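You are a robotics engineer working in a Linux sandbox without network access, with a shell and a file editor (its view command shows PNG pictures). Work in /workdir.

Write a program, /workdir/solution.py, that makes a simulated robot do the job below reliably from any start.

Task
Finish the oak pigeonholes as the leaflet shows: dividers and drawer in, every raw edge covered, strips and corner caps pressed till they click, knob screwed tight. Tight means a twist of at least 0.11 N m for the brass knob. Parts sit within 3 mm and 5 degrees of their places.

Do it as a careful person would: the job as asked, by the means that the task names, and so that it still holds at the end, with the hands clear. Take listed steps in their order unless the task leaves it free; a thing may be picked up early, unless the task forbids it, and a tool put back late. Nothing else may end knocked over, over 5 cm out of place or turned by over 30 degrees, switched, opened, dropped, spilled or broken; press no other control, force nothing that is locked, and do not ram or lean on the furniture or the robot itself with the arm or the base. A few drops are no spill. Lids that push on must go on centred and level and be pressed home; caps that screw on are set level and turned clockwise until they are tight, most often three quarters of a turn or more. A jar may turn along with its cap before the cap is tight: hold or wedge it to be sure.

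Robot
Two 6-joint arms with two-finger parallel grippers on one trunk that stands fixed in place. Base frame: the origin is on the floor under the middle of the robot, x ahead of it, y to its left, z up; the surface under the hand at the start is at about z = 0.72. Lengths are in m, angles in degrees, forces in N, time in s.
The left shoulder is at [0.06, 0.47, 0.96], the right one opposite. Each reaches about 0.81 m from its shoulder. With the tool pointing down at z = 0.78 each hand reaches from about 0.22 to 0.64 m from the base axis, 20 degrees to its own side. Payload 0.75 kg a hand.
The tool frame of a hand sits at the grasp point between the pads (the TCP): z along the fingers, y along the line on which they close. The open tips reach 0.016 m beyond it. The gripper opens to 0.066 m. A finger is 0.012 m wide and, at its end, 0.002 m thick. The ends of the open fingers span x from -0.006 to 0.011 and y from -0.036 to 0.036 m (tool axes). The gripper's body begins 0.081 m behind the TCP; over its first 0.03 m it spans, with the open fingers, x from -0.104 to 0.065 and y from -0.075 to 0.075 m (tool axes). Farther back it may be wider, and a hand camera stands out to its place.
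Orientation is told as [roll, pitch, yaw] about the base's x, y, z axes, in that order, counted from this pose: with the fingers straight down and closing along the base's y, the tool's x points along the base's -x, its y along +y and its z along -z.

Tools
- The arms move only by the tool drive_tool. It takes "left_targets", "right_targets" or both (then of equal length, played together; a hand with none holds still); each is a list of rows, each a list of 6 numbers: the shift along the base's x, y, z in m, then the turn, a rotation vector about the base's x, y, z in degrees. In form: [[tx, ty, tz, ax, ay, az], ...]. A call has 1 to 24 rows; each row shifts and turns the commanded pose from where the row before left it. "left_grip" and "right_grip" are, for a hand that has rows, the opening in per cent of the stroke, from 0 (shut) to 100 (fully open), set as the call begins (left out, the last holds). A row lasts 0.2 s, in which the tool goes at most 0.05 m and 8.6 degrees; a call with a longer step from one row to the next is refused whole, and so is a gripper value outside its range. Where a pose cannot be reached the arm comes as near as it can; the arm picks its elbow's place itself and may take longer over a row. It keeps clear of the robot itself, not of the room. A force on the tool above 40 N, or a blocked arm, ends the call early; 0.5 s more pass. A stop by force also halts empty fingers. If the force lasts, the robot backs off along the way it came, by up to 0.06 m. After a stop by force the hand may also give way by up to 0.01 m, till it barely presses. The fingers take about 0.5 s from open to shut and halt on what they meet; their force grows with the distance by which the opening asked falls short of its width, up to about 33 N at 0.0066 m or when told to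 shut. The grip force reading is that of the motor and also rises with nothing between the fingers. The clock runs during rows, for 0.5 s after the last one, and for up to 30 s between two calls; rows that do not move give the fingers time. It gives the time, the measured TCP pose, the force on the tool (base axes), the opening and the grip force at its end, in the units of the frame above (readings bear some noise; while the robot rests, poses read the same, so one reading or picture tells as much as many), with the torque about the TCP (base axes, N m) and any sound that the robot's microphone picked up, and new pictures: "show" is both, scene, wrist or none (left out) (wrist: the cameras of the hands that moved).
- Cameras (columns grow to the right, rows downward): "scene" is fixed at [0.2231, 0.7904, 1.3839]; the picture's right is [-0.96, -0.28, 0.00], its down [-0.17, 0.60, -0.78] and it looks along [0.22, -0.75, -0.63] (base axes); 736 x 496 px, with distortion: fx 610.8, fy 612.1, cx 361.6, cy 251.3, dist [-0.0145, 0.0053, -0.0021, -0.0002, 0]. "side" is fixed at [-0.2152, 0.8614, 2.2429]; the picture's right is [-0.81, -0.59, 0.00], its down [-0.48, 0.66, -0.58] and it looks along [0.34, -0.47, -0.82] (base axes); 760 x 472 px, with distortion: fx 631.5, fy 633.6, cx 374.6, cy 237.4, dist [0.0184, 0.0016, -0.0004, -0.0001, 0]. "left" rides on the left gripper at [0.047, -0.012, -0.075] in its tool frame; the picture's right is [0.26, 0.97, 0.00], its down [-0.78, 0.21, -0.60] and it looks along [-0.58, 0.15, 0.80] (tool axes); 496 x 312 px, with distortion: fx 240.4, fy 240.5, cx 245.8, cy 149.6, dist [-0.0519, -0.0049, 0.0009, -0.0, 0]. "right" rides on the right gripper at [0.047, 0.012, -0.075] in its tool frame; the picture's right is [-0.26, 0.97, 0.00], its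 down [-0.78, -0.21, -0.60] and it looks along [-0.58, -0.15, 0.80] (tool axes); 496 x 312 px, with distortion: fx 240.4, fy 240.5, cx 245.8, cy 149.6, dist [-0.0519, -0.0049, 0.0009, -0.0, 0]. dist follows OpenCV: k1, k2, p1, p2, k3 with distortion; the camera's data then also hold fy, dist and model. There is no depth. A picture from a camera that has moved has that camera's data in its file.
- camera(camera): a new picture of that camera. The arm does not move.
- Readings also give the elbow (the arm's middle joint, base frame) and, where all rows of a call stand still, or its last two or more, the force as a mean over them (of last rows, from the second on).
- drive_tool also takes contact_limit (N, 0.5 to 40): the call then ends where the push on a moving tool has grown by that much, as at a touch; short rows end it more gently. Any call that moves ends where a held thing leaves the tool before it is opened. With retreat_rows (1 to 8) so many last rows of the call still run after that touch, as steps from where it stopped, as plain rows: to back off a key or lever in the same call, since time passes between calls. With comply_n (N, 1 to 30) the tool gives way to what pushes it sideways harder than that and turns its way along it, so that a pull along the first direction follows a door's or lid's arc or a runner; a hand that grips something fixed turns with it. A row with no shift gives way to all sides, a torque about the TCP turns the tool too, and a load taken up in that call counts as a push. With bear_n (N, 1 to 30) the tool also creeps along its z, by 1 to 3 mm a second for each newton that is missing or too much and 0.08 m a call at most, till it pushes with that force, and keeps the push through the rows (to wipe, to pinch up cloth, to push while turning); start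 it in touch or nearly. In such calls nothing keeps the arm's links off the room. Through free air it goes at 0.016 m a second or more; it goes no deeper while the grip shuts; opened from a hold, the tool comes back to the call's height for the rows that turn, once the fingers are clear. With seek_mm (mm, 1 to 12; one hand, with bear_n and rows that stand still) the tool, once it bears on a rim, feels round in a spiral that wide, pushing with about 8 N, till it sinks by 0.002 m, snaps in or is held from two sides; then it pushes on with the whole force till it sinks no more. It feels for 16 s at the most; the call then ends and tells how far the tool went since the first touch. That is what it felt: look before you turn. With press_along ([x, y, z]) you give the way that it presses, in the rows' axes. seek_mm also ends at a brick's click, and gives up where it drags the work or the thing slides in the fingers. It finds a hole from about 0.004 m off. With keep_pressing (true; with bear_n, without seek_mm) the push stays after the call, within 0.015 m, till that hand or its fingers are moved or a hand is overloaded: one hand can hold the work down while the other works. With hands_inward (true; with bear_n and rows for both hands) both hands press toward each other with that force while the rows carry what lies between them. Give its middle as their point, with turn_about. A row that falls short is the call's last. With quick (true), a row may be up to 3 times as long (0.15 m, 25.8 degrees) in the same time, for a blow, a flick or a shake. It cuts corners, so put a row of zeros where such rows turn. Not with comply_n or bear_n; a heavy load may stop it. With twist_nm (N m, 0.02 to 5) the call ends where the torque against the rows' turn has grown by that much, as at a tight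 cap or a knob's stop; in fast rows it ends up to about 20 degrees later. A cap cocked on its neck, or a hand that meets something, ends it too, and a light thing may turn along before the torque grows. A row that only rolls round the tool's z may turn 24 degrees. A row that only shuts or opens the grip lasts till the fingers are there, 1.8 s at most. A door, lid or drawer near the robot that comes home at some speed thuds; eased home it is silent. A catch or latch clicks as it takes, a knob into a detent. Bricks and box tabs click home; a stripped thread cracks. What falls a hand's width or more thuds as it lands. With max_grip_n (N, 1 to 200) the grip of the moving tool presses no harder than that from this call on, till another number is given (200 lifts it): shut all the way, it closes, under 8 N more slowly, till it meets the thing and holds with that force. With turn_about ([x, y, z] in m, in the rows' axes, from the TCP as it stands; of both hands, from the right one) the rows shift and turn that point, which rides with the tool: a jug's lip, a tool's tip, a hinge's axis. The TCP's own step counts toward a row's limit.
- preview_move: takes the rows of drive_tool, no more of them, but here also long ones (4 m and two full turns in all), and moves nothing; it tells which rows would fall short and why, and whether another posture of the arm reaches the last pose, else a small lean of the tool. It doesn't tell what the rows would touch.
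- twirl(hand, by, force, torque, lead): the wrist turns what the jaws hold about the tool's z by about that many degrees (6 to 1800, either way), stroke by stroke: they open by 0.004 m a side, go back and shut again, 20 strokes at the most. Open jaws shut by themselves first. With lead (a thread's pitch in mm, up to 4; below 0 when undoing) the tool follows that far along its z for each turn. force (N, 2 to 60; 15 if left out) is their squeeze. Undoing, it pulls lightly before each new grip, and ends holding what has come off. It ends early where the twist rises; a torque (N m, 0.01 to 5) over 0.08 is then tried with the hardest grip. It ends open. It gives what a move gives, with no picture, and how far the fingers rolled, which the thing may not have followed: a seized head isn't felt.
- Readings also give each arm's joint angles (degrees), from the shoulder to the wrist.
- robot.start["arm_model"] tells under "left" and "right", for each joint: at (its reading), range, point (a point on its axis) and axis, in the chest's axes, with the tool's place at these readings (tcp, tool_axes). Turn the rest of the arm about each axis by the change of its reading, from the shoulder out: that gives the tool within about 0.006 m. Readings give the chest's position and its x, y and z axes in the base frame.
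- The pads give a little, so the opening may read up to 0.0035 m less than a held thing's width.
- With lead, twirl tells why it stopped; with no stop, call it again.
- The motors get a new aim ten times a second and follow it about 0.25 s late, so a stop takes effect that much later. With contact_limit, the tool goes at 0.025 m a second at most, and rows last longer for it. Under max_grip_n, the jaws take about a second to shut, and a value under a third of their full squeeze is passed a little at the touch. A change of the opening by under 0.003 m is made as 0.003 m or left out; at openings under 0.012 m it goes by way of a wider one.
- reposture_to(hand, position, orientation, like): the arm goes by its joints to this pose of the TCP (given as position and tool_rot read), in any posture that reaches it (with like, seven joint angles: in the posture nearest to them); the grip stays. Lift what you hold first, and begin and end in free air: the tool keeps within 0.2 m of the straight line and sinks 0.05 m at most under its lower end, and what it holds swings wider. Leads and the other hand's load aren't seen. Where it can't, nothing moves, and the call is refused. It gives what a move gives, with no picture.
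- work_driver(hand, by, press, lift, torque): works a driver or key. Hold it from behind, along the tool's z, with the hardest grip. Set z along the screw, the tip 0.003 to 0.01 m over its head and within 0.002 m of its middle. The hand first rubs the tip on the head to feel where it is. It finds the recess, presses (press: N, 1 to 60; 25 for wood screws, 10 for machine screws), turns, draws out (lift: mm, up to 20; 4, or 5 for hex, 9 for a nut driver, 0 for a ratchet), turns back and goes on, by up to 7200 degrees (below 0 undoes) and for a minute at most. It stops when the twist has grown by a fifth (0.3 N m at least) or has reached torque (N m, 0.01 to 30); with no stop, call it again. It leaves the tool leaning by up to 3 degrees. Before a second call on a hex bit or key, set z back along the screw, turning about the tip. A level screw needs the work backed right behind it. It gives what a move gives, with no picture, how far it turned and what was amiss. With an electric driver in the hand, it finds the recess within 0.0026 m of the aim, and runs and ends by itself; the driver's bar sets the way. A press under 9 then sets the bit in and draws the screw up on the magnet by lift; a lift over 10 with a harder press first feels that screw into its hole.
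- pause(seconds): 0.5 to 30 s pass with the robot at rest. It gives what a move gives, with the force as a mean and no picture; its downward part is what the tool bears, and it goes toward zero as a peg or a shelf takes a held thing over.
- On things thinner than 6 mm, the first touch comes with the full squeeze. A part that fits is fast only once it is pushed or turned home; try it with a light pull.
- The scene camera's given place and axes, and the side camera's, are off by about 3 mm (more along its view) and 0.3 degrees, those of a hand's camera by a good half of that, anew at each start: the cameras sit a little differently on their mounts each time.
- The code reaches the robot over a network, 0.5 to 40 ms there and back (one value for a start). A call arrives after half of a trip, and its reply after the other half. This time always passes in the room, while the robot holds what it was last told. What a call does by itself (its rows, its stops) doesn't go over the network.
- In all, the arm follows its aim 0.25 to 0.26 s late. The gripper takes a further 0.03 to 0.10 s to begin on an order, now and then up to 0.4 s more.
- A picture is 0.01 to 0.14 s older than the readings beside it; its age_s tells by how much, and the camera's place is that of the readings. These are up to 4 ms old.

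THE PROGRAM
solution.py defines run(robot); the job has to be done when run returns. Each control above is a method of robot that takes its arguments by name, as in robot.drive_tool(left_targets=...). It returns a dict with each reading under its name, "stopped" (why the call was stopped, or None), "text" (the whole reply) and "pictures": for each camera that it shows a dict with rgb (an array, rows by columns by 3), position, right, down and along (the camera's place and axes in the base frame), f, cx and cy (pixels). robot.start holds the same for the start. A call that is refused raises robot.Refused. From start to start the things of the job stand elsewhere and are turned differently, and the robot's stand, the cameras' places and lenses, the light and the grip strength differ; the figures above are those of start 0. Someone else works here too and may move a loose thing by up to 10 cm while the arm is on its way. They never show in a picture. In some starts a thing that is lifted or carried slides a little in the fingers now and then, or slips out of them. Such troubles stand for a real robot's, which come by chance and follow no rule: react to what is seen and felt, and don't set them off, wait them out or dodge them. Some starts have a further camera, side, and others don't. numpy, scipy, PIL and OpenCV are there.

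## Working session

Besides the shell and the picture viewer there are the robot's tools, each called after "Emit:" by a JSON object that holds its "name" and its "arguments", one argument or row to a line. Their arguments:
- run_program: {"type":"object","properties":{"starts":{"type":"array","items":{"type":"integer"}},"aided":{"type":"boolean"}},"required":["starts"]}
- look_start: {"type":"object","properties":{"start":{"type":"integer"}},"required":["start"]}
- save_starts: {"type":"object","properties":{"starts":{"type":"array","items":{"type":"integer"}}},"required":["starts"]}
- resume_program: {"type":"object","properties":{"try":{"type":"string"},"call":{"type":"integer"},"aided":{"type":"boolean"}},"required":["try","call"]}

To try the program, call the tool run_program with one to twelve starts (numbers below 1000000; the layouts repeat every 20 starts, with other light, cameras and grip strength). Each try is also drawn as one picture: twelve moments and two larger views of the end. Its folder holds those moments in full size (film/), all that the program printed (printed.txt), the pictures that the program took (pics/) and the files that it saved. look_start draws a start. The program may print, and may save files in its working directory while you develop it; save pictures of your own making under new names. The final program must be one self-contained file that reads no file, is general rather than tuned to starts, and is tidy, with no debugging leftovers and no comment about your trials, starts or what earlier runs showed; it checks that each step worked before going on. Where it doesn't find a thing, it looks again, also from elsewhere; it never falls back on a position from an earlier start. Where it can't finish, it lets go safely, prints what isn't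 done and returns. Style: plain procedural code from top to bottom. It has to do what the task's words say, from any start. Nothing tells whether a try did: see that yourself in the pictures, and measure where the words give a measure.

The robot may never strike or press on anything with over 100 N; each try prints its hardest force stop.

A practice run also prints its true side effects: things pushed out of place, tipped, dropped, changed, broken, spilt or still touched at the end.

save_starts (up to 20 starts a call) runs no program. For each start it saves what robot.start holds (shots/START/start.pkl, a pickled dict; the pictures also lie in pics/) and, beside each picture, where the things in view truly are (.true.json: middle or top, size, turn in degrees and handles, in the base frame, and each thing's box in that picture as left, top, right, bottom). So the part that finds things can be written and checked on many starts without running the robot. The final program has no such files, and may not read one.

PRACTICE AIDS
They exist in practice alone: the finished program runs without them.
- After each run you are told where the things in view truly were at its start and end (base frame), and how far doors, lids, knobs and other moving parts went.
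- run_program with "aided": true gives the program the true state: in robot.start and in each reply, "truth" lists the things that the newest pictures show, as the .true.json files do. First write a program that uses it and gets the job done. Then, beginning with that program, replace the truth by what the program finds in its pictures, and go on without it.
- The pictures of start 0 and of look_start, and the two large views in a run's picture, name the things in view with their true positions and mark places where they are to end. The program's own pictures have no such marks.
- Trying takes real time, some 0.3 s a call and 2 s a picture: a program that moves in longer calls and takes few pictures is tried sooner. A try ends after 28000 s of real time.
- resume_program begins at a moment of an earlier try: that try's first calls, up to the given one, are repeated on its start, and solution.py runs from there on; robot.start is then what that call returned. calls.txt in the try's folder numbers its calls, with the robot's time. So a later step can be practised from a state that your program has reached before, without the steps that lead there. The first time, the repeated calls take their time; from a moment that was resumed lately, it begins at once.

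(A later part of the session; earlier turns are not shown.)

```bash
cd /workdir; ls; wc -l src/*.py; cat dev/final.py
```

```text
dev
old
pics
runs
shots
solution.py
src
start0
tmp
    69 src/a_head.py
    65 src/b_paint.py
   151 src/b_shapes.py
   238 src/c_vision.py
    67 src/c_wsearch.py
   169 src/c_xfallen.py
    76 src/d_kin.py
   169 src/e_track.py
   117 src/f_move.py
   303 src/g_plan.py
   831 src/h_job.py
  2255 total
import glob,re,ast,sys
src=''.join(open(f).read() for f in sorted(glob.glob('/workdir/src/*.py')))
src=''.join(l for l in src.splitlines(True) if not re.match(r'\s*(NOTE|SNAP|CHECK)\(',l))
ast.parse(src)
assert not re.search(r'\b(NOTE|SNAP|CHECK|DEV)\b',src)
out=sys.argv[1] if len(sys.argv)>1 else '/workdir/solution.py'
open(out,'w').write(src)
print(out,len(src.splitlines()),'lines; longest',max(map(len,src.splitlines())))
```

```bash
cd /workdir; sed -n 1,420p src/h_job.py
```

```text
# ---------------------------------------------------------------- getting about and looking

TRAVEL_HEIGHT = 135.0
PARKED = {"left": tool_at((-90, 330, 210), 0), "right": tool_at((-90, -330, 210), 0)}
CARCASS_PLAY = spread(0.6, 0.6, 0.1, 0.02, 0.02, 0.15)
IN_NEST = spread(0.4, 0.4, 0.15, 0.2, 0.2, 0.6)
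ASTRAY = spread(3, 3, 0.3, 0.2, 0.2, 3)


def travel_pose(cell, arm, T):
    """The pose above T at which the hand and its load pass over everything, drawn in if that is far out."""
    lowest = apply(T, TIP)[2]
    if arm["held"]:
        part = cell["parts"][arm["held"]]
        lowest = min(lowest, apply(T @ arm["grasp"], (0, 0, -part["foot"][2]))[2],
                     apply(T @ arm["grasp"], part["shape"]["points"])[:, 2].min() + 10)
    T = raised(T, max(TRAVEL_HEIGHT - lowest, 0))
    way = to_shoulder(arm, T)
    return pose(*way[:2] * max(1 - 578 / np.linalg.norm(way), 0)) @ T


def ways_to(cell, arm, target):
    """Lists of poses up, across and down to the target: straight, then by detours, then joint by joint."""
    up, over = travel_pose(cell, arm, tool_pose(arm)), travel_pose(cell, arm, target)
    yield [up, over, target]
    for higher, (gone, turned) in product((0, 70), ((0.8, 0), (0.2, 1))):
        yield [up, raised(shifted(up, gap(over, up) * np.repeat((gone, turned), 3)), higher), over, target]
    swing = np.linspace(joints_for(arm, up, arm["joints"])[0], posture_for(arm, over)[0], 9)[1:-1]
    yield [up, *(travel_pose(cell, arm, tool_pose({**arm, "joints": joints})) for joints in swing), over, target]


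def way_to(cell, arm, target):
    """A way to the target on which the wrist neither straightens nor runs out of turn, or None."""
    for way in ways_to(cell, arm, target):
        try:
            joint_path(arm, way, 35, 7)
        except Trouble:
            continue
        return way
    return None


def travel(cell, arm, target, **options):
    """Takes the hand over everything to the target."""
    for _ in range(3):
        way = way_to(cell, arm, target)
        if way is None:
            break
        move(cell, arm, *way, **options)
        if np.linalg.norm(gap(target, tool_pose(arm))[:3]) < 12:
            return
    raise Trouble(f"the {arm['hand']} hand doesn't get to {np.round(target[:3, 3])}")


def is_parked(arm):
    return np.linalg.norm(gap(PARKED[arm["hand"]], tool_pose(arm))[:3]) < 30


def call_up(cell, hand):
    """Gives one arm, with the other parked out of its way."""
    for other, arm in cell["arms"].items():
        if other != hand and not is_parked(arm):
            travel(cell, arm, PARKED[other])
    cell["arms"][hand]["cov"][BASE, BASE] += CARCASS_PLAY
    return cell["arms"][hand]


def look(cell, arm, at_carcass=False):
    """Takes a picture and corrects the hand and its load by it; gives the view, or None if nothing fitted."""
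    view, held = picture_from(cell, arm), {one["held"] for one in cell["arms"].values()}
    known = [name for name in cell["bodies"] if name not in cell["loose"] | held]
    good = at_carcass and locate_hand(cell, arm, view, ["carcass"] + cell["fitted"])
    good = good or locate_hand(cell, arm, view, known)
    if arm["held"]:
        locate_held(cell, arm, view)
    SNAP(cell)
    return view if good else None


def see_part(cell, arm, view, name, prior):
    """Corrects a part's pose from a hand's view: True if it is there, False if not, None if it is out of sight."""
    camera = tool_pose(arm) @ arm["mount"]
    T, fitted, shown = fit_body(cell["bodies"], view, camera, name, cell["bodies"][name][1], prior)
    NOTE("see", name, gap(T, cell["bodies"][name][1]), fitted, shown)
    if shown < 12:
        return None
    if fitted > 0.45 * shown:
        place_body(cell, name, T)
    # Shadows can spoil a close view, so less is asked of it each time that a search has found the part.
    return fitted > (0.45 if name in cell["loose"] else 0.25) * 0.5 ** cell["searched"].count(name) * shown


# ---------------------------------------------------------------- searching for a part

NEAR, FAR = np.array([-31.0, 0.0, 66.0]), np.array([-95.0, 0.0, 200.0])
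BOARD_SPOTS = [(0, -280), (0, 280), (0, -60), (0, 60), (0, -480), (0, 480)]
OUT_OF_SIGHT = pose(z=-500)


def survey(cell, point, sight, spins, tilts):
    """Views of a point from several sides, each with the point at the given place in the tool's frame."""
    arm = call_up(cell, "left" if point[1] > 0 else "right")
    heading = np.degrees(np.arctan2(*-to_shoulder(arm, tool_at(point, 0))[1::-1]))
    for spin in spins:
        for back, tilt, lean in product((1, 1.6), tilts, (0, 15, 30, -15, 45)):
            spot = pose(*point, heading, -lean) @ pose(yaw=spin, pitch=-tilt) @ DOWN @ pose(*-back * sight)
            if (reaches(arm, spot)
                    and all(hand_is_clear(cell["bodies"], raised(spot, z), 66, berth=9) for z in (0, 25, 50))
                    and way_to(cell, arm, spot)):
                travel(cell, arm, spot, grip=66)
                view = look(cell, arm)
                if view:
                    yield view, tool_pose(arm) @ arm["mount"]
                break


def search_standing(cell, part, centre, facing):
    """Looks about a spot for a divider or the drawer, which may have been moved but still stands."""
    name = part["name"]
    for view, camera in survey(cell, (*centre, part["foot"][2]), FAR, (0, -50, 50), (0,)):
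        found, most = None, 20
        for T in [part["nest"], *likely_poses(view, camera, part["shape"], pose(*centre, part["foot"][2]), 130, 5)]:
            T, fitted, shown = fit_body(cell["bodies"], view, camera, name, T, ASTRAY)
            NOTE("search", name, to_step(T), fitted, shown)
            merit = fitted * (2 if T[:3, 0] @ facing > 0 else 1)
            if fitted > 0.55 * shown and merit > most:
                found, most = T, merit
        if found is not None:
            return found
    return None


def places_for(cell, part):
    """The slots or holes that a small part fits into."""
    return [other[key] for other in cell["parts"].values() if other["size"] == part["size"] for key in ("nest", "home")]


def search_fallen(cell, part, centre):
    """Looks about a spot for a strip, a cap or the knob, first from afar and then from close by."""
    def clues(*how):
        return [add_clues(view, camera, cell["bodies"], part) for view, camera in survey(cell, *how)]

    for _ in range(2):
        wide = clues((*centre, 40), FAR, (0, -70, 70), (0,))
        if len(wide) < 2:
            return None
        rough, odds = rough_pose(wide, part, centre, 220)
        NOTE("rough", part["name"], to_step(rough), odds, len(wide))
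        if odds < 0.5:
            return None
        close = clues(rough[:3, 3], NEAR, (0, -70, -140, 70, 140), (22, 0))
        if part["size"][0] > 100:
            ends = apply(rough, [(side * (part["size"][0] / 2 - 12), 0, 0) for side in (-1, 1)])
            close += clues(ends[ends[:, 0].argmin()], NEAR, (110, 0, -110), (22, 0))
        rough = rough_pose(wide + close, part, rough[:2, 3], 30 + part["size"][0] / 2)[0]
        T = fallen_pose(wide + close, cell["bodies"], part, rough, places_for(cell, part))
        odds = evidence(close, part, T)
        NOTE("fallen", part["name"], T[:3, 3], Rotation.from_matrix(T[:3, :3]).as_euler("ZYX", degrees=True), odds, len(close))
        if odds is not None and odds > 0.15:
            return T
    return None


def search(cell, name):
    """Finds a part that is missing: near where it was last, else anywhere on the board."""
    part, last = cell["parts"][name], cell["bodies"][name][1]
    cell["loose"].add(name)
    place_body(cell, name, OUT_OF_SIGHT)
    for centre in [last[:2, 3]] + sorted(BOARD_SPOTS, key=lambda spot: np.linalg.norm(spot - last[:2, 3])):
        small = part["kind"] in SMALL
        T = search_fallen(cell, part, centre) if small else search_standing(cell, part, centre, last[:3, 0])
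        if T is not None:
            break
    else:
        place_body(cell, name, last)
        raise Trouble(f"the {name} is nowhere to be seen")
    # A strip that has dropped into a slot sits exactly there.
    for place, turn in product(places_for(cell, part) if part["kind"] == "strip" else (), part["turns"]):
        if np.all(np.abs(to_step(inv(place @ pose(yaw=turn)) @ T)) < (2.5, 2.5, 2, 20, 1.5, 1.5)):
            T = place @ pose(yaw=turn)
            cell["loose"].discard(name)
    place_body(cell, name, T)
    CHECK(cell, "found " + name)


def shows(cell, arm, view, part, least):
    """Whether a hand's view has at least so much evidence of a small part at its pose, or can't see that spot."""
    clues = add_clues(view, tool_pose(arm) @ arm["mount"], without(cell["bodies"], part["name"]), part)
    odds = evidence([clues], part, cell["bodies"][part["name"]][1])
    NOTE("shows", part["name"], odds)
    return odds is None or odds > least


def is_in_place(cell, arm, part):
    """Looks whether a small part that the hand has just left is still there; searches for it if not."""
    name, T = part["name"], cell["bodies"][part["name"]][1]
    view = look(cell, arm, True)
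    if not view or shows(cell, arm, view, part, 0.3):
        return True
    search(cell, name)
    off = to_step(inv(T) @ cell["bodies"][name][1])
    return np.linalg.norm(off[:3]) < 3 and cell["bodies"][name][1][2, 2] > 0.96


# ---------------------------------------------------------------- taking a part

GRASP_PLAY = {None: (0.5, 0.3, 0.4, 1.2, 1.0, 0.8), "strip": (0.5, 0.3, 0.4, 1.2, 0.25, 0.8),
              "drawer": (0.5, 0.7, 0.4, 3.0, 1.0, 0.8)}
PAD_GIVE = 1.2


def still_there(cell, arm, name):
    """Looks whether the part, and the loose things about it, are where they were thought to be."""
    view = look(cell, arm)
    if not view:
        return True
    for other in [name] + sorted(cell["loose"] - {name, *cell["searched"]}):
        if lies_fallen(cell, other):
            gone = not shows(cell, arm, view, cell["parts"][other], 0.0)
        else:
            gone = see_part(cell, arm, view, other, ASTRAY if other in cell["loose"] else IN_NEST) is False
        if gone:
            search(cell, other)
            cell["searched"].append(other)
            return False
    return True


def grips(arm, plan, tolerance):
    """Whether the shut fingers are as far apart as the part is wide."""
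    return abs(arm["width"] + PAD_GIVE - plan["width"]) < tolerance


def hold(cell, arm, part, plan, doubt):
    """Notes how the part sits in the shut fingers, which centre it and turn it square to their faces."""
    name = part["name"]
    off = to_step(pose(*-TIP) @ inv(tool_pose(arm)) @ cell["bodies"][name][1] @ inv(plan["grasp"]) @ pose(*TIP))
    arm["grasp"] = arm["grasped"] = pose(*TIP) @ from_step(off * (1, 0, 1, 0, 1, 0)) @ pose(*-TIP) @ plan["grasp"]
    arm["held"], arm["play"] = name, doubt ** 2 * spread(*GRASP_PLAY.get(part["kind"], GRASP_PLAY[None]))
    cell["loose"].discard(name)
    cell["searched"].clear()


def take(cell, arm, part, plan):
    """Picks the part up; tells whether that worked."""
    name, fallen = part["name"], lies_fallen(cell, part["name"])

    def above(height):
        T = cell["bodies"][name][1] @ inv(plan["grasp"])
        return pose(*height * np.cross(T[:3, 1], np.cross((0, 0, 1), T[:3, 1]))) @ T

    high = above(plan["depth"] + 35)
    travel(cell, arm, raised(high, max(115 - apply(high, TIP)[2], 0)), grip=plan["opening"])
    for height, stride in ((plan["depth"] + 14, 15), (0, 7)):
        if not still_there(cell, arm, name):
            return False
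        move(cell, arm, above(height), stride=stride)
    look(cell, arm)
    if np.linalg.norm(gap(above(0), tool_pose(arm))[:3]) > 1.0:
        move(cell, arm, above(0))
    for deeper in (0.3, 0.8, 1.3, 0.3):
        height = gap(tool_pose(arm), above(0))[2]
        if height > 0.5:
            move(cell, arm, above(-deeper))
        elif height < -2 and part["kind"] in SMALL:
            # Fingertips that reach below a strip's head would also pinch the panel under it.
            move(cell, arm, above(8), above(0), stride=7)
    if np.linalg.norm(gap(above(0), tool_pose(arm))[:3]) > 6:
        raise Trouble(f"the {arm['hand']} hand doesn't get to the {name}")
    set_grip(cell, arm, 0)
    NOTE("grip", name, arm["width"], "of", plan["width"], gap(tool_pose(arm), above(0)))
    square = grips(arm, plan, 1.0 if fallen else 1.4)
    askew = (fallen and arm["width"] > 2
             and hand_is_clear(without(cell["bodies"], name), tool_pose(arm), arm["width"], 0.2))
    if not (square or askew):
        set_grip(cell, arm, plan["opening"])
        move(cell, arm, above(plan["depth"] + 20), stride=10)
        if part["kind"] in SMALL:
            search(cell, name)
        return False
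    hold(cell, arm, part, plan, 2.5 if fallen else 1)
    move(cell, arm, raised(tool_pose(arm), 20), stride=5)
    if not square:
        raise Trouble(f"the {name} sits askew in the fingers")
    return True


def push(cell, part, plan):
    """Pushes a fallen part along with the shut fingertips, and finds it again."""
    arm, start, end = call_up(cell, plan["hand"]), plan["tool"], pose(*plan["shift"]) @ plan["tool"]
    travel(cell, arm, raised(start, 50), grip=0)
    if not still_there(cell, arm, part["name"]):
        return
    move(cell, arm, raised(start, 20), stride=10)
    look(cell, arm)
    move(cell, arm, start, stride=5)
    move(cell, arm, end, stride=4)
    NOTE("pushed", gap(tool_pose(arm), end), cell["reply"][arm["hand"] + "_force"])
    back = -4 * plan["shift"] / np.linalg.norm(plan["shift"])
    move(cell, arm, raised(pose(*back) @ end, 30), stride=6)
    search(cell, part["name"])


# ---------------------------------------------------------------- handing a part over

MEETING_SPOTS = np.array(list(product((-130, -60), (-90, 0, 90), (210, 250, 290))), float)
STAND_OFF = 70.0
IN_OTHER_HAND = spread(1.2, 1, 1.2, 1, 3, 1)


def meeting_pose(cell, part, giving, taking):
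    """A pose of the part in mid-air at which both hands hold it with ease and both cameras see the carcass, or None."""
    poses = np.tile(np.eye(4), (len(MEETING_SPOTS), 1500, 1, 1))
    poses[..., :3, :3], poses[..., :3, 3] = Rotation.random(1500, 0).as_matrix(), MEETING_SPOTS[:, None]
    poses = poses.reshape(-1, 4, 4)
    cost, apart = 99.0 * (poses[:, 2, 3] - np.abs(poses[:, 2, 0]) * part["size"][0] / 2 < TRAVEL_HEIGHT), 0
    for plan in giving, taking:
        arm, tools = cell["arms"][plan["hand"]], poses @ inv(plan["grasp"])
        wrists, cameras = tools[:, :3, :3] @ WRIST + tools[:, :3, 3], tools @ arm["mount"]
        shoulder = apply(arm["base"], arm["geometry"]["points"][1])
        sight = (0, 0, RIM) - cameras[:, :3, 3]
        cost += 6 * (1 - np.sum(sight * cameras[:, :3, 2], 1) / np.linalg.norm(sight, axis=1))
        cost += ((np.linalg.norm(wrists - shoulder, axis=1) - 440) / 120) ** 2
        cost += 99 * (wrists[:, 2] < 200)
        apart += wrists[:, 1] * np.sign(shoulder[1])
    cost += 99 * (apart < WRISTS_APART)
    giver, taker = cell["arms"][giving["hand"]], cell["arms"][taking["hand"]]
    for index in np.argsort(cost)[:min(np.sum(cost < 9), 600)]:
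        giver_at, taker_at = (poses[index] @ inv(plan["grasp"]) for plan in (giving, taking))
        if (all(reaches(arm, T) and reaches(arm, T @ pose(z=-STAND_OFF))
                and hand_is_clear(cell["bodies"], raised(T, -25), 40)
                for arm, T in ((giver, giver_at), (taker, taker_at)))
                and way_to(cell, giver, giver_at) and way_to(cell, taker, taker_at @ pose(z=-STAND_OFF))):
            NOTE("meet", cost[index], to_step(poses[index]))
            return poses[index]
    return None


def close_on_held(cell, giver, taker, plan):
    """Brings the open fingers round the part that the other hand holds and shuts them; tells whether they have it."""
    def before(distance):
        return cell["bodies"][giver["held"]][1] @ inv(plan["grasp"]) @ pose(z=-distance)

    for distance in (22, 0):
        view = look(cell, taker)
        grasp, fitted, shown = fit_held(cell, giver, view, giver["grasp"], IN_OTHER_HAND) if view else (None, 0, 0)
        NOTE("offered", to_step(pose(*-TIP) @ grasp @ inv(giver["grasp"]) @ pose(*TIP)) if view else None, fitted, shown)
        if fitted > max(0.45 * shown, 6):
            giver["grasp"] = grasp
            place_body(cell, giver["held"], tool_pose(giver) @ grasp)
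        elif distance == 0 and fitted < 0.3 * shown:
            break
        move(cell, taker, before(distance), stride=8)
    else:
        look(cell, taker)
        for _ in range(2):
            if np.linalg.norm(gap(before(0), tool_pose(taker))[:3]) > 1.0:
                move(cell, taker, before(0))
        set_grip(cell, taker, 0)
        NOTE("taken over", taker["width"], gap(tool_pose(taker), before(0)))
        if grips(taker, plan, 1.4):
            return True
        set_grip(cell, taker, plan["width"] + OPEN_TO_TAKE)
    move(cell, taker, before(STAND_OFF), stride=10)
    return False


def hand_over(cell, part, giving, taking):
    """Passes the held part to the other hand."""
    giver, taker = cell["arms"][giving["hand"]], cell["arms"][taking["hand"]]
    move(cell, giver, travel_pose(cell, giver, tool_pose(giver)))
    look(cell, giver)
    meeting = meeting_pose(cell, part, {**giving, "grasp": giver["grasp"]}, taking)
    if meeting is None:
        raise Trouble(f"the hands can't meet to turn the {part['name']} over")
    travel(cell, giver, meeting @ inv(giver["grasp"]))
    look(cell, giver)
    offered = cell["bodies"][part["name"]][1] @ inv(taking["grasp"])
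    travel(cell, taker, offered @ pose(z=-STAND_OFF), grip=taking["width"] + OPEN_TO_TAKE)
    if not any(close_on_held(cell, giver, taker, taking) for _ in range(2)):
        raise Trouble(f"the {taker['hand']} hand doesn't get hold of the {part['name']}")
    hold(cell, taker, part, taking, 2.5)
    giver["held"] = None
    set_grip(cell, giver, giving["width"] + OPEN_TO_TAKE)
    move(cell, giver, tool_pose(giver) @ pose(z=-STAND_OFF), stride=10)
    travel(cell, giver, PARKED[giver["hand"]])
    look(cell, taker)


# ---------------------------------------------------------------- putting a part in

SHIFTS = [(0, 0), (-1.2, -0.6), (0.8, 0.8), (-1.5, 0.8), (1, -1.2), (-2.5, -1.5), (0, 0), (-1, 1.5), (-3, 0)]
DETOURS = [(0, 0, 0), (0.4, 1.2, 0), (0.8, 2, 0), (0, -1.2, 0), (0.8, 1.2, 0.4), (0.8, 1.2, -0.4), (1.6, 2.8, 0),
           (-0.8, 0.6, 0), (0, -2.2, 0)]


def entry_tool(arm, part, plan, *where):
    return entry_pose(part, plan, *where) @ inv(arm["grasp"])


def guide(cell, arm, part, plan, where, force, **options):
    """Leads the held part toward an entry pose while its foot pushes with a force (toward the corner, and up)."""
    force = (plan["seat"] @ pose(yaw=plan["yaw"]))[:3, :3] @ np.multiply(force, (*plan["lead"], 1))
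    foot = apply(arm["grasp"], (apply(inv(arm["grasp"]), TIP)[0], 0, -part["foot"][2]))
    bear(cell, arm, (entry_tool(arm, part, plan, *where), force), point=foot, **options)
    NOTE("guide", np.array(where, float), to_step(inv(entry_pose(part, plan, 0, 0, 0)) @ cell["bodies"][part["name"]][1]), cell["reply"][arm["hand"] + "_force"])


def depth_in(cell, part, plan):
    """How deep the held part's foot is in its hole: a panel's at its higher end, else at the middle."""
    length, _, depth = part["foot"]
    ends = [(s * length / 2 * (part["kind"] != "strip"), 0, -depth) for s in (-1, 1)]
    ends = apply(cell["bodies"][part["name"]][1], ends)
    return plan["seat"][2, 3] - depth + part["travel"] - ends[:, 2].max()


def off_middle(cell, part, plan):
    """How far the held part's foot lies off the middle of its hole, toward the leading corner, and its skew."""
```

```bash
cd /workdir; sed -n 420,835p src/h_job.py
```

```text
    """How far the held part's foot lies off the middle of its hole, toward the leading corner, and its skew."""
    foot = pose(z=-part["foot"][2], yaw=plan["yaw"])
    off = to_step(inv(plan["seat"] @ foot) @ cell["bodies"][part["name"]][1] @ foot)
    return np.r_[off[:2] * plan["lead"], off[5]]


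def enter(cell, arm, part, plan, shift):
    """Sets a corner of the tilted foot into the hole, slides it into the hole's corner and stands the part up."""
    short = shift - np.array(part["short"])
    move(cell, arm, entry_tool(arm, part, plan, *short, 20, 1, 1), stride=12)
    look(cell, arm, True)
    move(cell, arm, entry_tool(arm, part, plan, *short, 6 + 4 * (part["kind"] == "strip"), 1, 1), stride=5)
    for x, y, z, dip, roll, force in part["entry"]:
        where = short[0] if x is None else x, short[1] if y is None else y, z, dip, roll
        guide(cell, arm, part, plan, where, force, stride=1.5, turn=1.2)
    if part["kind"] == "strip":
        return rock_in(cell, arm, part, plan)
    NOTE("level", part["name"], depth_in(cell, part, plan))
    if depth_in(cell, part, plan) < part["entered"][0]:
        return False
    lower(cell, arm, part, plan, min(part["loose"], 11), 3)
    look(cell, arm, True)
    NOTE("entered", part["name"], depth_in(cell, part, plan))
    return depth_in(cell, part, plan) > part["entered"][1]


def rock_in(cell, arm, part, plan):
    """Rocks the held strip across its slot, so that it drops in; tells whether the slot holds it from both sides."""
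    for _ in range(3):
        play = 0.0
        for side in (1, -1):
            guide(cell, arm, part, plan, (1, 2.3 * side, -part["loose"]), (0.8, 1.2 * side, -3), stride=1.5)
            play += side * off_middle(cell, part, plan)[1]
        NOTE("rocked", part["name"], play, off_middle(cell, part, plan), depth_in(cell, part, plan))
        if abs(off_middle(cell, part, plan)[1]) > 4.5:
            break
        if play < 2.8 and depth_in(cell, part, plan) > 3.2:
            guide(cell, arm, part, plan, (0, 0, -part["loose"]), (0, 0, -2))
            return True
    return False


def lower(cell, arm, part, plan, goal, tries):
    """Lets the part down its hole to a depth; where it catches, it is eased up, looked at and led a little aside."""
    aside, caught = np.zeros(3), 0
    while caught < tries and depth_in(cell, part, plan) < goal - 1.5:
        depth = depth_in(cell, part, plan)
        if caught and depth > 12:
            guide(cell, arm, part, plan, (0, 0.5, -max(depth - 4, 11)), (0, 0, 1.5))
            arm["cov"][BASE, BASE] += CARCASS_PLAY
            look(cell, arm, True)
            aside = np.array([0, 0.5, 0])
        # A long panel runs truest along the side that leads.
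        detour = DETOURS[(caught + (part["size"][0] > 100 and 9 < depth < 20)) % len(DETOURS)]
        detour = np.multiply(detour, min(part["size"][1] / 16, part["loose"] / 12, 1))
        miss = np.clip(off_middle(cell, part, plan) - aside, (-2, -2, -0.5), (2, 2, 0.5))
        aside = detour - 0.5 * miss * (1, 1, part["loose"] > 20)
        aim = min(depth + (6 if depth < 24 or caught else 25), goal + 0.5)
        push = 1 if depth < 9 else 2 * (caught > 2 and depth > 24)
        guide(cell, arm, part, plan, (*aside[:2], -aim, 0, 0, aside[2]), (0, 0, -push), stride=5)
        caught = caught + 1 if depth_in(cell, part, plan) < depth + 0.4 * (aim - depth) else 0
    return caught < tries


def has_clicked(cell):
    """Whether one more catch has taken than had before the part at hand was put in."""
    return cell["clicks"] > cell["clicks before"]


def press_held(cell, arm, part, plan):
    """Presses the held part harder and harder until it clicks; tells whether it is well down in its hole."""
    for force in (8, 12, 16) if part["kind"] == "cap" else (9, 14, 20):
        if not has_clicked(cell):
            guide(cell, arm, part, plan, (0, 0, -part["travel"]), (0, 0, -force))
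    depth = depth_in(cell, part, plan)
    NOTE("pressed", part["name"], has_clicked(cell), off_middle(cell, part, plan), depth)
    guide(cell, arm, part, plan, (0, 0, -max(depth, part["travel"])), (0, 0, -2))
    return has_clicked(cell) or depth > part["travel"] - 2.5


def pressing_pose(arm, point):
    """The tool's pose with the edge of its fingertips on a point, leaning no more than the arm's reach demands."""
    way = -to_shoulder(arm, tool_at(point, 0))
    for lean in range(10, 50, 5):
        T = pose(*point, np.degrees(np.arctan2(way[1], way[0])), -lean) @ DOWN @ pose(*-TIP_EDGE)
        if np.linalg.norm(to_shoulder(arm, T)) < EASY_REACH:
            break
    return T


def press_home(cell, hand, part, seat):
    """Presses on the part's top with the shut fingers; tells whether it clicked or, if it has no catch, is down."""
    arm, clicks = call_up(cell, hand), part["kind"] in CLICKING
    for along in {"strip": (0, 0.3, -0.3), "cap": (0,), "drawer": (0.15, -0.15)}[part["kind"]]:
        spot = pressing_pose(arm, apply(seat, (along * part["size"][0], 0, 0)))
        travel(cell, arm, raised(spot, 22), grip=0)
        look(cell, arm, True)
        move(cell, arm, raised(spot, 3), stride=6)
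        for force in (10, 15, 21, 27) if clicks else (3, 7, 12):
            bear(cell, arm, (spot, (0, 0, -force)), point=TIP_EDGE)
            NOTE("press", force, gap(tool_pose(arm), spot), cell["reply"][arm["hand"] + "_force"])
            height = gap(tool_pose(arm), spot)[2]
            home, beside = (has_clicked(cell), height > 5.5) if clicks else (height < 1.8, False)
            if home or beside:
                break
        bear(cell, arm, (raised(spot, 2), (0, 0, 0)), (raised(spot, 18), (0, 0, 0)), point=TIP_EDGE, stride=6)
        if home or beside:
            return home
    return False


def leave(cell, arm, part, plan):
    """Opens the fingers and lifts the hand off the part."""
    widths = part["size"][1] + np.array([26, 18, OPEN_TO_LEAVE])
    others = without(cell["bodies"], part["name"])
    set_grip(cell, arm, next((width for width in widths if hand_is_clear(others, tool_pose(arm), width)), widths[-1]))
    arm["held"] = None
    place_body(cell, part["name"], raised(plan["seat"], (part["travel"] - part["loose"]) * (part["kind"] in SMALL)))
    move(cell, arm, raised(tool_pose(arm), plan["depth"] + 14), stride=10)


def stand_down(cell, arm, part, plan):
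    """Stands the held part on the board."""
    travel(cell, arm, raised(plan["seat"], 100) @ inv(arm["grasp"]))
    for height, stride in ((25, 15), (5, 6)):
        look(cell, arm)
        move(cell, arm, raised(plan["seat"], height) @ inv(arm["grasp"]), stride=stride)
    bear(cell, arm, (raised(plan["seat"], -1) @ inv(arm["grasp"]), (0, 0, -1)))
    leave(cell, arm, part, plan)
    cell["loose"].add(part["name"])


def seat_held(cell, arm, part, plan):
    """Takes the part that has entered its hole as far down as it is to go; tells whether it may be let go."""
    if part["loose"] > 20:
        if not lower(cell, arm, part, plan, part["loose"], 20) and depth_in(cell, part, plan) < part["loose"] - 5:
            raise Trouble(f"the {part['name']} sticks")
        for push in (2, 0) if part["kind"] == "divider" else (0,):
            guide(cell, arm, part, plan, (0, 0, -part["loose"]), (0, 0, -push))
    elif part["kind"] in CLICKING and plan["final"]:
        return press_held(cell, arm, part, plan) or part["kind"] == "strip"
    elif part["kind"] == "cap":
        guide(cell, arm, part, plan, (0, 0, -4.5), (0, 0, 0))
    return True


def insert(cell, arm, part, plan):
    """Puts the held part into the plan's seat and leaves it there."""
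    arm["cov"][BASE, BASE] += CARCASS_PLAY
    travel(cell, arm, travel_pose(cell, arm, entry_tool(arm, part, plan, 0, 0, 20, 1, 1)))
    look(cell, arm, True)
    for shift in SHIFTS:
        if enter(cell, arm, part, plan, shift) and seat_held(cell, arm, part, plan):
            return leave(cell, arm, part, plan)
        guide(cell, arm, part, plan, (0, 0, 15), (0, 0, 0), stride=4)
    raise Trouble(f"the {part['name']} doesn't go in")


def lay_down(cell, arm, part, lie):
    """Lays the held part on clear ground and looks afresh how it lies."""
    look(cell, call_up(cell, arm["hand"]))
    place = plan_lay_down(cell, arm, part, lie)
    NOTE("LAY DOWN", part["name"], to_step(place))
    stand_down(cell, arm, part, {"seat": place, "depth": 14})
    search(cell, part["name"])


def let_go(cell, arm):
    """Frees a hand and lifts it; a part that it holds aloft is first set down on the board."""
    part = cell["parts"].get(arm["held"])
    if part and apply(cell["bodies"][part["name"]][1], part["shape"]["points"])[:, 2].min() > RIM + 2:
        seats = (pose(*STAND[:2, 3], part["foot"][2], yaw) for yaw in (90, -90))
        seat = min(seats, key=lambda T: strain(arm, T @ inv(arm["grasp"])))
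        stand_down(cell, call_up(cell, arm["hand"]), part, {"seat": seat, "depth": part["depths"][0]})
    arm["held"] = None
    if arm["width"] > 1 and cell["reply"][arm["hand"] + "_grasp_force"] > 3:
        set_grip(cell, arm, arm["width"] + OPEN_TO_LEAVE)
    if not is_parked(arm):
        move(cell, arm, travel_pose(cell, arm, raised(tool_pose(arm), 45)), stride=15)


def take_home(cell, part, lifting, plan):
    """Lifts a part and puts it where the plan says; a small one that gives trouble is laid down for a new try."""
    arm, lie = call_up(cell, lifting["hand"]), cell["bodies"][part["name"]][1]
    try:
        if not take(cell, arm, part, lifting):
            return None
        if plan:
            if lifting is not plan:
                hand_over(cell, part, lifting, plan)
            cell["clicks before"] = cell["clicks"]
            on_board = plan["place"] is STAND or plan["place"] is part["nest"]
            (stand_down if on_board else insert)(cell, cell["arms"][plan["hand"]], part, plan)
            return plan
    except Slipped:
        raise
    except Trouble as trouble:
        if part["kind"] not in SMALL:
            raise
        print(f"Trying anew, as {trouble}.")
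    holder = next((one for one in cell["arms"].values() if one["held"]), None)
    if holder:
        lay_down(cell, holder, part, lie if holder is arm else plan["seat"])
    else:
        arm["failed"].append(lie @ inv(lifting["grasp"]))
    return None


def carry(cell, part):
    """Takes the part a leg of its way home; gives the plan by which it was put down, or None if it didn't get there."""
    name = part["name"]
    lifting, plan = plan_legs(cell, part, cell["bodies"][name][1])
    pushing = lies_fallen(cell, name) and not is_handy(lifting, plan) and plan_push(cell, part)
    if pushing:
        NOTE("PLAN PUSH", name, pushing["hand"], pushing["shift"], to_step(pushing["tool"]))
        return push(cell, part, pushing)
    if not lifting:
        raise Trouble(f"no hand can take the {name} to its place")
    NOTE("PLAN", name, lifting["hand"], lifting["cost"], apply(inv(lifting["grasp"]), TIP), lifting["grasp"][2, :3], plan and (plan["hand"], plan["final"]))
    return take_home(cell, part, lifting, plan)


def is_home(cell, part, plan):
    """Makes sure of a part that has just been put down; one that has clicked into a like part's place stays there."""
    if part["kind"] in CLICKING and has_clicked(cell):
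        twin = next(other for other in cell["parts"].values() if other["home"] is plan["place"])
        twin["home"], part["home"] = part["home"], twin["home"]
        return True
    if not plan["final"] or part["kind"] == "divider":
        return plan["final"]
    if part["kind"] == "knob":
        return is_in_place(cell, cell["arms"][plan["hand"]], part)
    if not press_home(cell, plan["hand"], part, plan["seat"]):
        raise Trouble(f"the {part['name']} doesn't go down when pressed")
    return True


def fit_part(cell, part):
    """Takes a part home, leg by leg; after a trouble it is let go and looked for afresh."""
    name, at_hand, troubles, lost = part["name"], part["name"], 0, False
    for _ in range(14):
        try:
            if lost:
                for arm in cell["arms"].values():
                    let_go(cell, arm)
                search(cell, at_hand)
                lost = False
            clearing = part["kind"] != "drawer" and plan_put_back(cell)
            at_hand = "drawer" if clearing else name
            if clearing:
                NOTE("PLAN BACK", clearing["hand"], clearing["cost"], clearing["depth"], clearing["opening"], clearing["grasp"][2, :3])
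                take_home(cell, cell["parts"]["drawer"], clearing, clearing)
                continue
            plan = carry(cell, part)
            if plan and is_home(cell, part, plan):
                place_body(cell, name, plan["seat"])
                cell["loose"].discard(name)
                cell["fitted"].append(name)
                return
            CHECK(cell, "staged " + name)
        except Trouble as trouble:
            troubles, lost = troubles + 1, True
            if troubles > 3:
                raise
            print(f"Looking for the {at_hand} afresh, as {trouble}.")
            NOTE("TROUBLE", trouble)
    raise Trouble(f"the {name} doesn't get home")


def nearest_hand(cell, T):
    return min(cell["arms"], key=lambda hand: np.linalg.norm(to_shoulder(cell["arms"][hand], T @ DOWN)))


def press_popped(cell):
    """Presses the strips and caps once more if a catch was heard to let go again."""
    clicking = [cell["parts"][name] for name in cell["fitted"] if cell["parts"][name]["kind"] in CLICKING]
    for part in reversed(clicking):
        if cell["clicks"] < len(clicking):
            cell["clicks before"] = cell["clicks"]
            press_home(cell, nearest_hand(cell, part["home"]), part, part["home"])
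    if cell["clicks"] < len(clicking):
        print("A strip or cap may have come out of its catch.")


# ---------------------------------------------------------------- the knob

STROKE, KNOB_OPENING = 176.0, 38.0
FREE_TURN = 5.75 * 360
TIGHT_READING = 0.25


def roll(cell, arm, angle, pace, sink=0.0, **options):
    """Turns the last joint alone, with the aim lowered by some mm meanwhile; gives the angle turned and the reply."""
    start, before = arm["aim"], arm["joints"][5]
    aims = [raised(start, -sink) @ pose(yaw=yaw) for yaw in np.linspace(0, angle, int(np.ceil(abs(angle) / pace)) + 1)]
    reply = send(cell, arm, aims + [start @ pose(yaw=angle)], **options)
    return abs(arm["joints"][5] - before), reply


def nip_up(cell, arm):
    """Turns the gripped knob degree by degree; gives the twist once it reads as that of a tight knob, else None."""
    twists = []
    for _ in range(30):
        twists.append(roll(cell, arm, 1.0, 1.0)[1][arm["hand"] + "_ft_torque"][2])
        NOTE("nip", arm["joints"][5], twists[-1])
        if twists[-1] > TIGHT_READING or np.sum(np.array(twists) > 0.8 * TIGHT_READING) > 7:
            return max(twists)
    return None


def tighten_knob(cell):
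    """Turns the knob clockwise stroke by stroke, slowly near the end of its thread, until tight; gives the twist."""
    home = cell["parts"]["knob"]["home"]

    def tool(yaw, height):
        return pose(*home[:2, 3], RIM + STRIP_HEAD + height, yaw) @ DOWN @ pose(z=-TIP[2])

    arm = call_up(cell, nearest_hand(cell, home))
    ahead = np.degrees(np.arctan2(*-to_shoulder(arm, tool(0, 0))[1::-1]))
    travel(cell, arm, tool(ahead, 45), grip=KNOB_OPENING + 8)
    look(cell, arm, True)
    move(cell, arm, tool(ahead + STROKE / 2, 45))
    total, final_twist = 0.0, None
    for _ in range(26):
        start = tool(ahead + STROKE / 2, max(12 - total / 600, 8.5))
        look(cell, arm, True)
        for _ in range(3):
            if np.any(np.abs(gap(start, tool_pose(arm))[:3]) > (1.3, 1.3, 3)):
                move(cell, arm, start, stride=8)
        set_grip(cell, arm, 0)
        NOTE("knob gripped", total, arm["width"], gap(tool_pose(arm), start), cell["reply"][arm["hand"] + "_ft_torque"])
        if arm["width"] < 20:
            raise Trouble("the knob is not on the drawer")
        before, free = arm["joints"][5], FREE_TURN - total
        angle, pace, twist = (min(free, STROKE), 8, 0.15) if free > 20 else (STROKE - 30, 2, 0.08)
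        turned, reply = roll(cell, arm, angle, pace, 3.0, twist_nm=twist)
        NOTE("knob turned", turned, arm["width"], gap(tool_pose(arm), start), cell["reply"][arm["hand"] + "_ft_torque"], reply["stopped"])
        total += turned
        final_twist = nip_up(cell, arm) if reply["stopped"] else None
        set_grip(cell, arm, KNOB_OPENING)
        if final_twist:
            break
        roll(cell, arm, -abs(arm["joints"][5] - before), 8)
    move(cell, arm, raised(tool_pose(arm), 40), stride=10)
    move(cell, arm, tool(ahead, 45))
    view = look(cell, arm, True)
    if view:
        see_part(cell, arm, view, "knob", spread(0.6, 0.6, 3, 0.5, 0.5, 0.5))
    if not final_twist or cell["bodies"]["knob"][1][2, 3] > home[2, 3] + 4.5:
        raise Trouble("the knob doesn't screw down tight")
    return final_twist


# ---------------------------------------------------------------- the job

def find_start(cell):
    """Finds the kit with the fixed cameras, then each hand with its own."""
    pictures = {name: picture for name, picture in cell["reply"]["pictures"].items() if name not in cell["arms"]}
    for swing in (0, -30, 25, None):
        kits = (find_kit(cell["bodies"], picture) for picture in pictures.values())
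        kit = next((kit for kit in kits if kit is not None), None)
        if kit is not None:
            break
        if swing is None:
            raise Trouble("the kit is nowhere to be seen")
        for arm in cell["arms"].values():
            move(cell, arm, forward(arm["geometry"], np.array([swing, 0, 85, 0, 85, swing]))[0])
        pictures = {name: cell["robot"].camera(camera=name)["pictures"][name] for name in pictures}
    for arm in cell["arms"].values():
        arm["base"] = inv(kit)
        move(cell, arm, PARKED[arm["hand"]])
    for (hand, arm), side in zip(cell["arms"].items(), (1, -1)):
        seen = 0
        for x, y, yaw in ((-120, 200, -30), (-90, 330, 0), (-130, 260, -15), (-60, 280, -50), (-90, 330, 0)):
            move(cell, arm, tool_at((x, side * y, 200), side * yaw))
            seen += look(cell, arm) is not None
            if seen == 2:
                break
        else:
            raise Trouble(f"the {hand} hand's camera doesn't find the kit")


def run(robot):
    parts = kit_parts()
    cell = {"robot": robot, "reply": robot.start, "arms": {hand: new_arm(robot.start, hand) for hand in PARKED},
            "parts": parts, "bodies": kit_bodies(parts), "fitted": [], "loose": {"drawer"}, "searched": [],
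            "clicks": 0, "clicks before": 0}
    for hand, arm in cell["arms"].items():
        calibrate_mount(arm, robot.start["pictures"][hand])
    try:
        find_start(cell)
    except (Trouble, robot.Refused) as trouble:
        print(f"Nothing is done: {trouble}.")
        return
    try:
        for part in parts.values():
            if part["kind"] == "drawer":
                press_popped(cell)
            fit_part(cell, part)
            CHECK(cell, part["name"])
        twist = tighten_knob(cell)
        print(f"All parts are in: {cell['clicks']} strips and caps have clicked, and the knob took {twist:.2f} N m.")
    except (Trouble, robot.Refused) as trouble:
        missing = [name for name in parts if name not in cell["fitted"]]
        print(f"Stopped: {trouble}. Not done: {', '.join(missing + ['tightening the knob'])}.")
        CHECK(cell, "failed")
    for hand, arm in cell["arms"].items():
        try:
            let_go(cell, arm)
            travel(cell, arm, PARKED[hand])
        except (Trouble, robot.Refused) as trouble:
            print(f"The {hand} hand isn't clear: {trouble}.")
```

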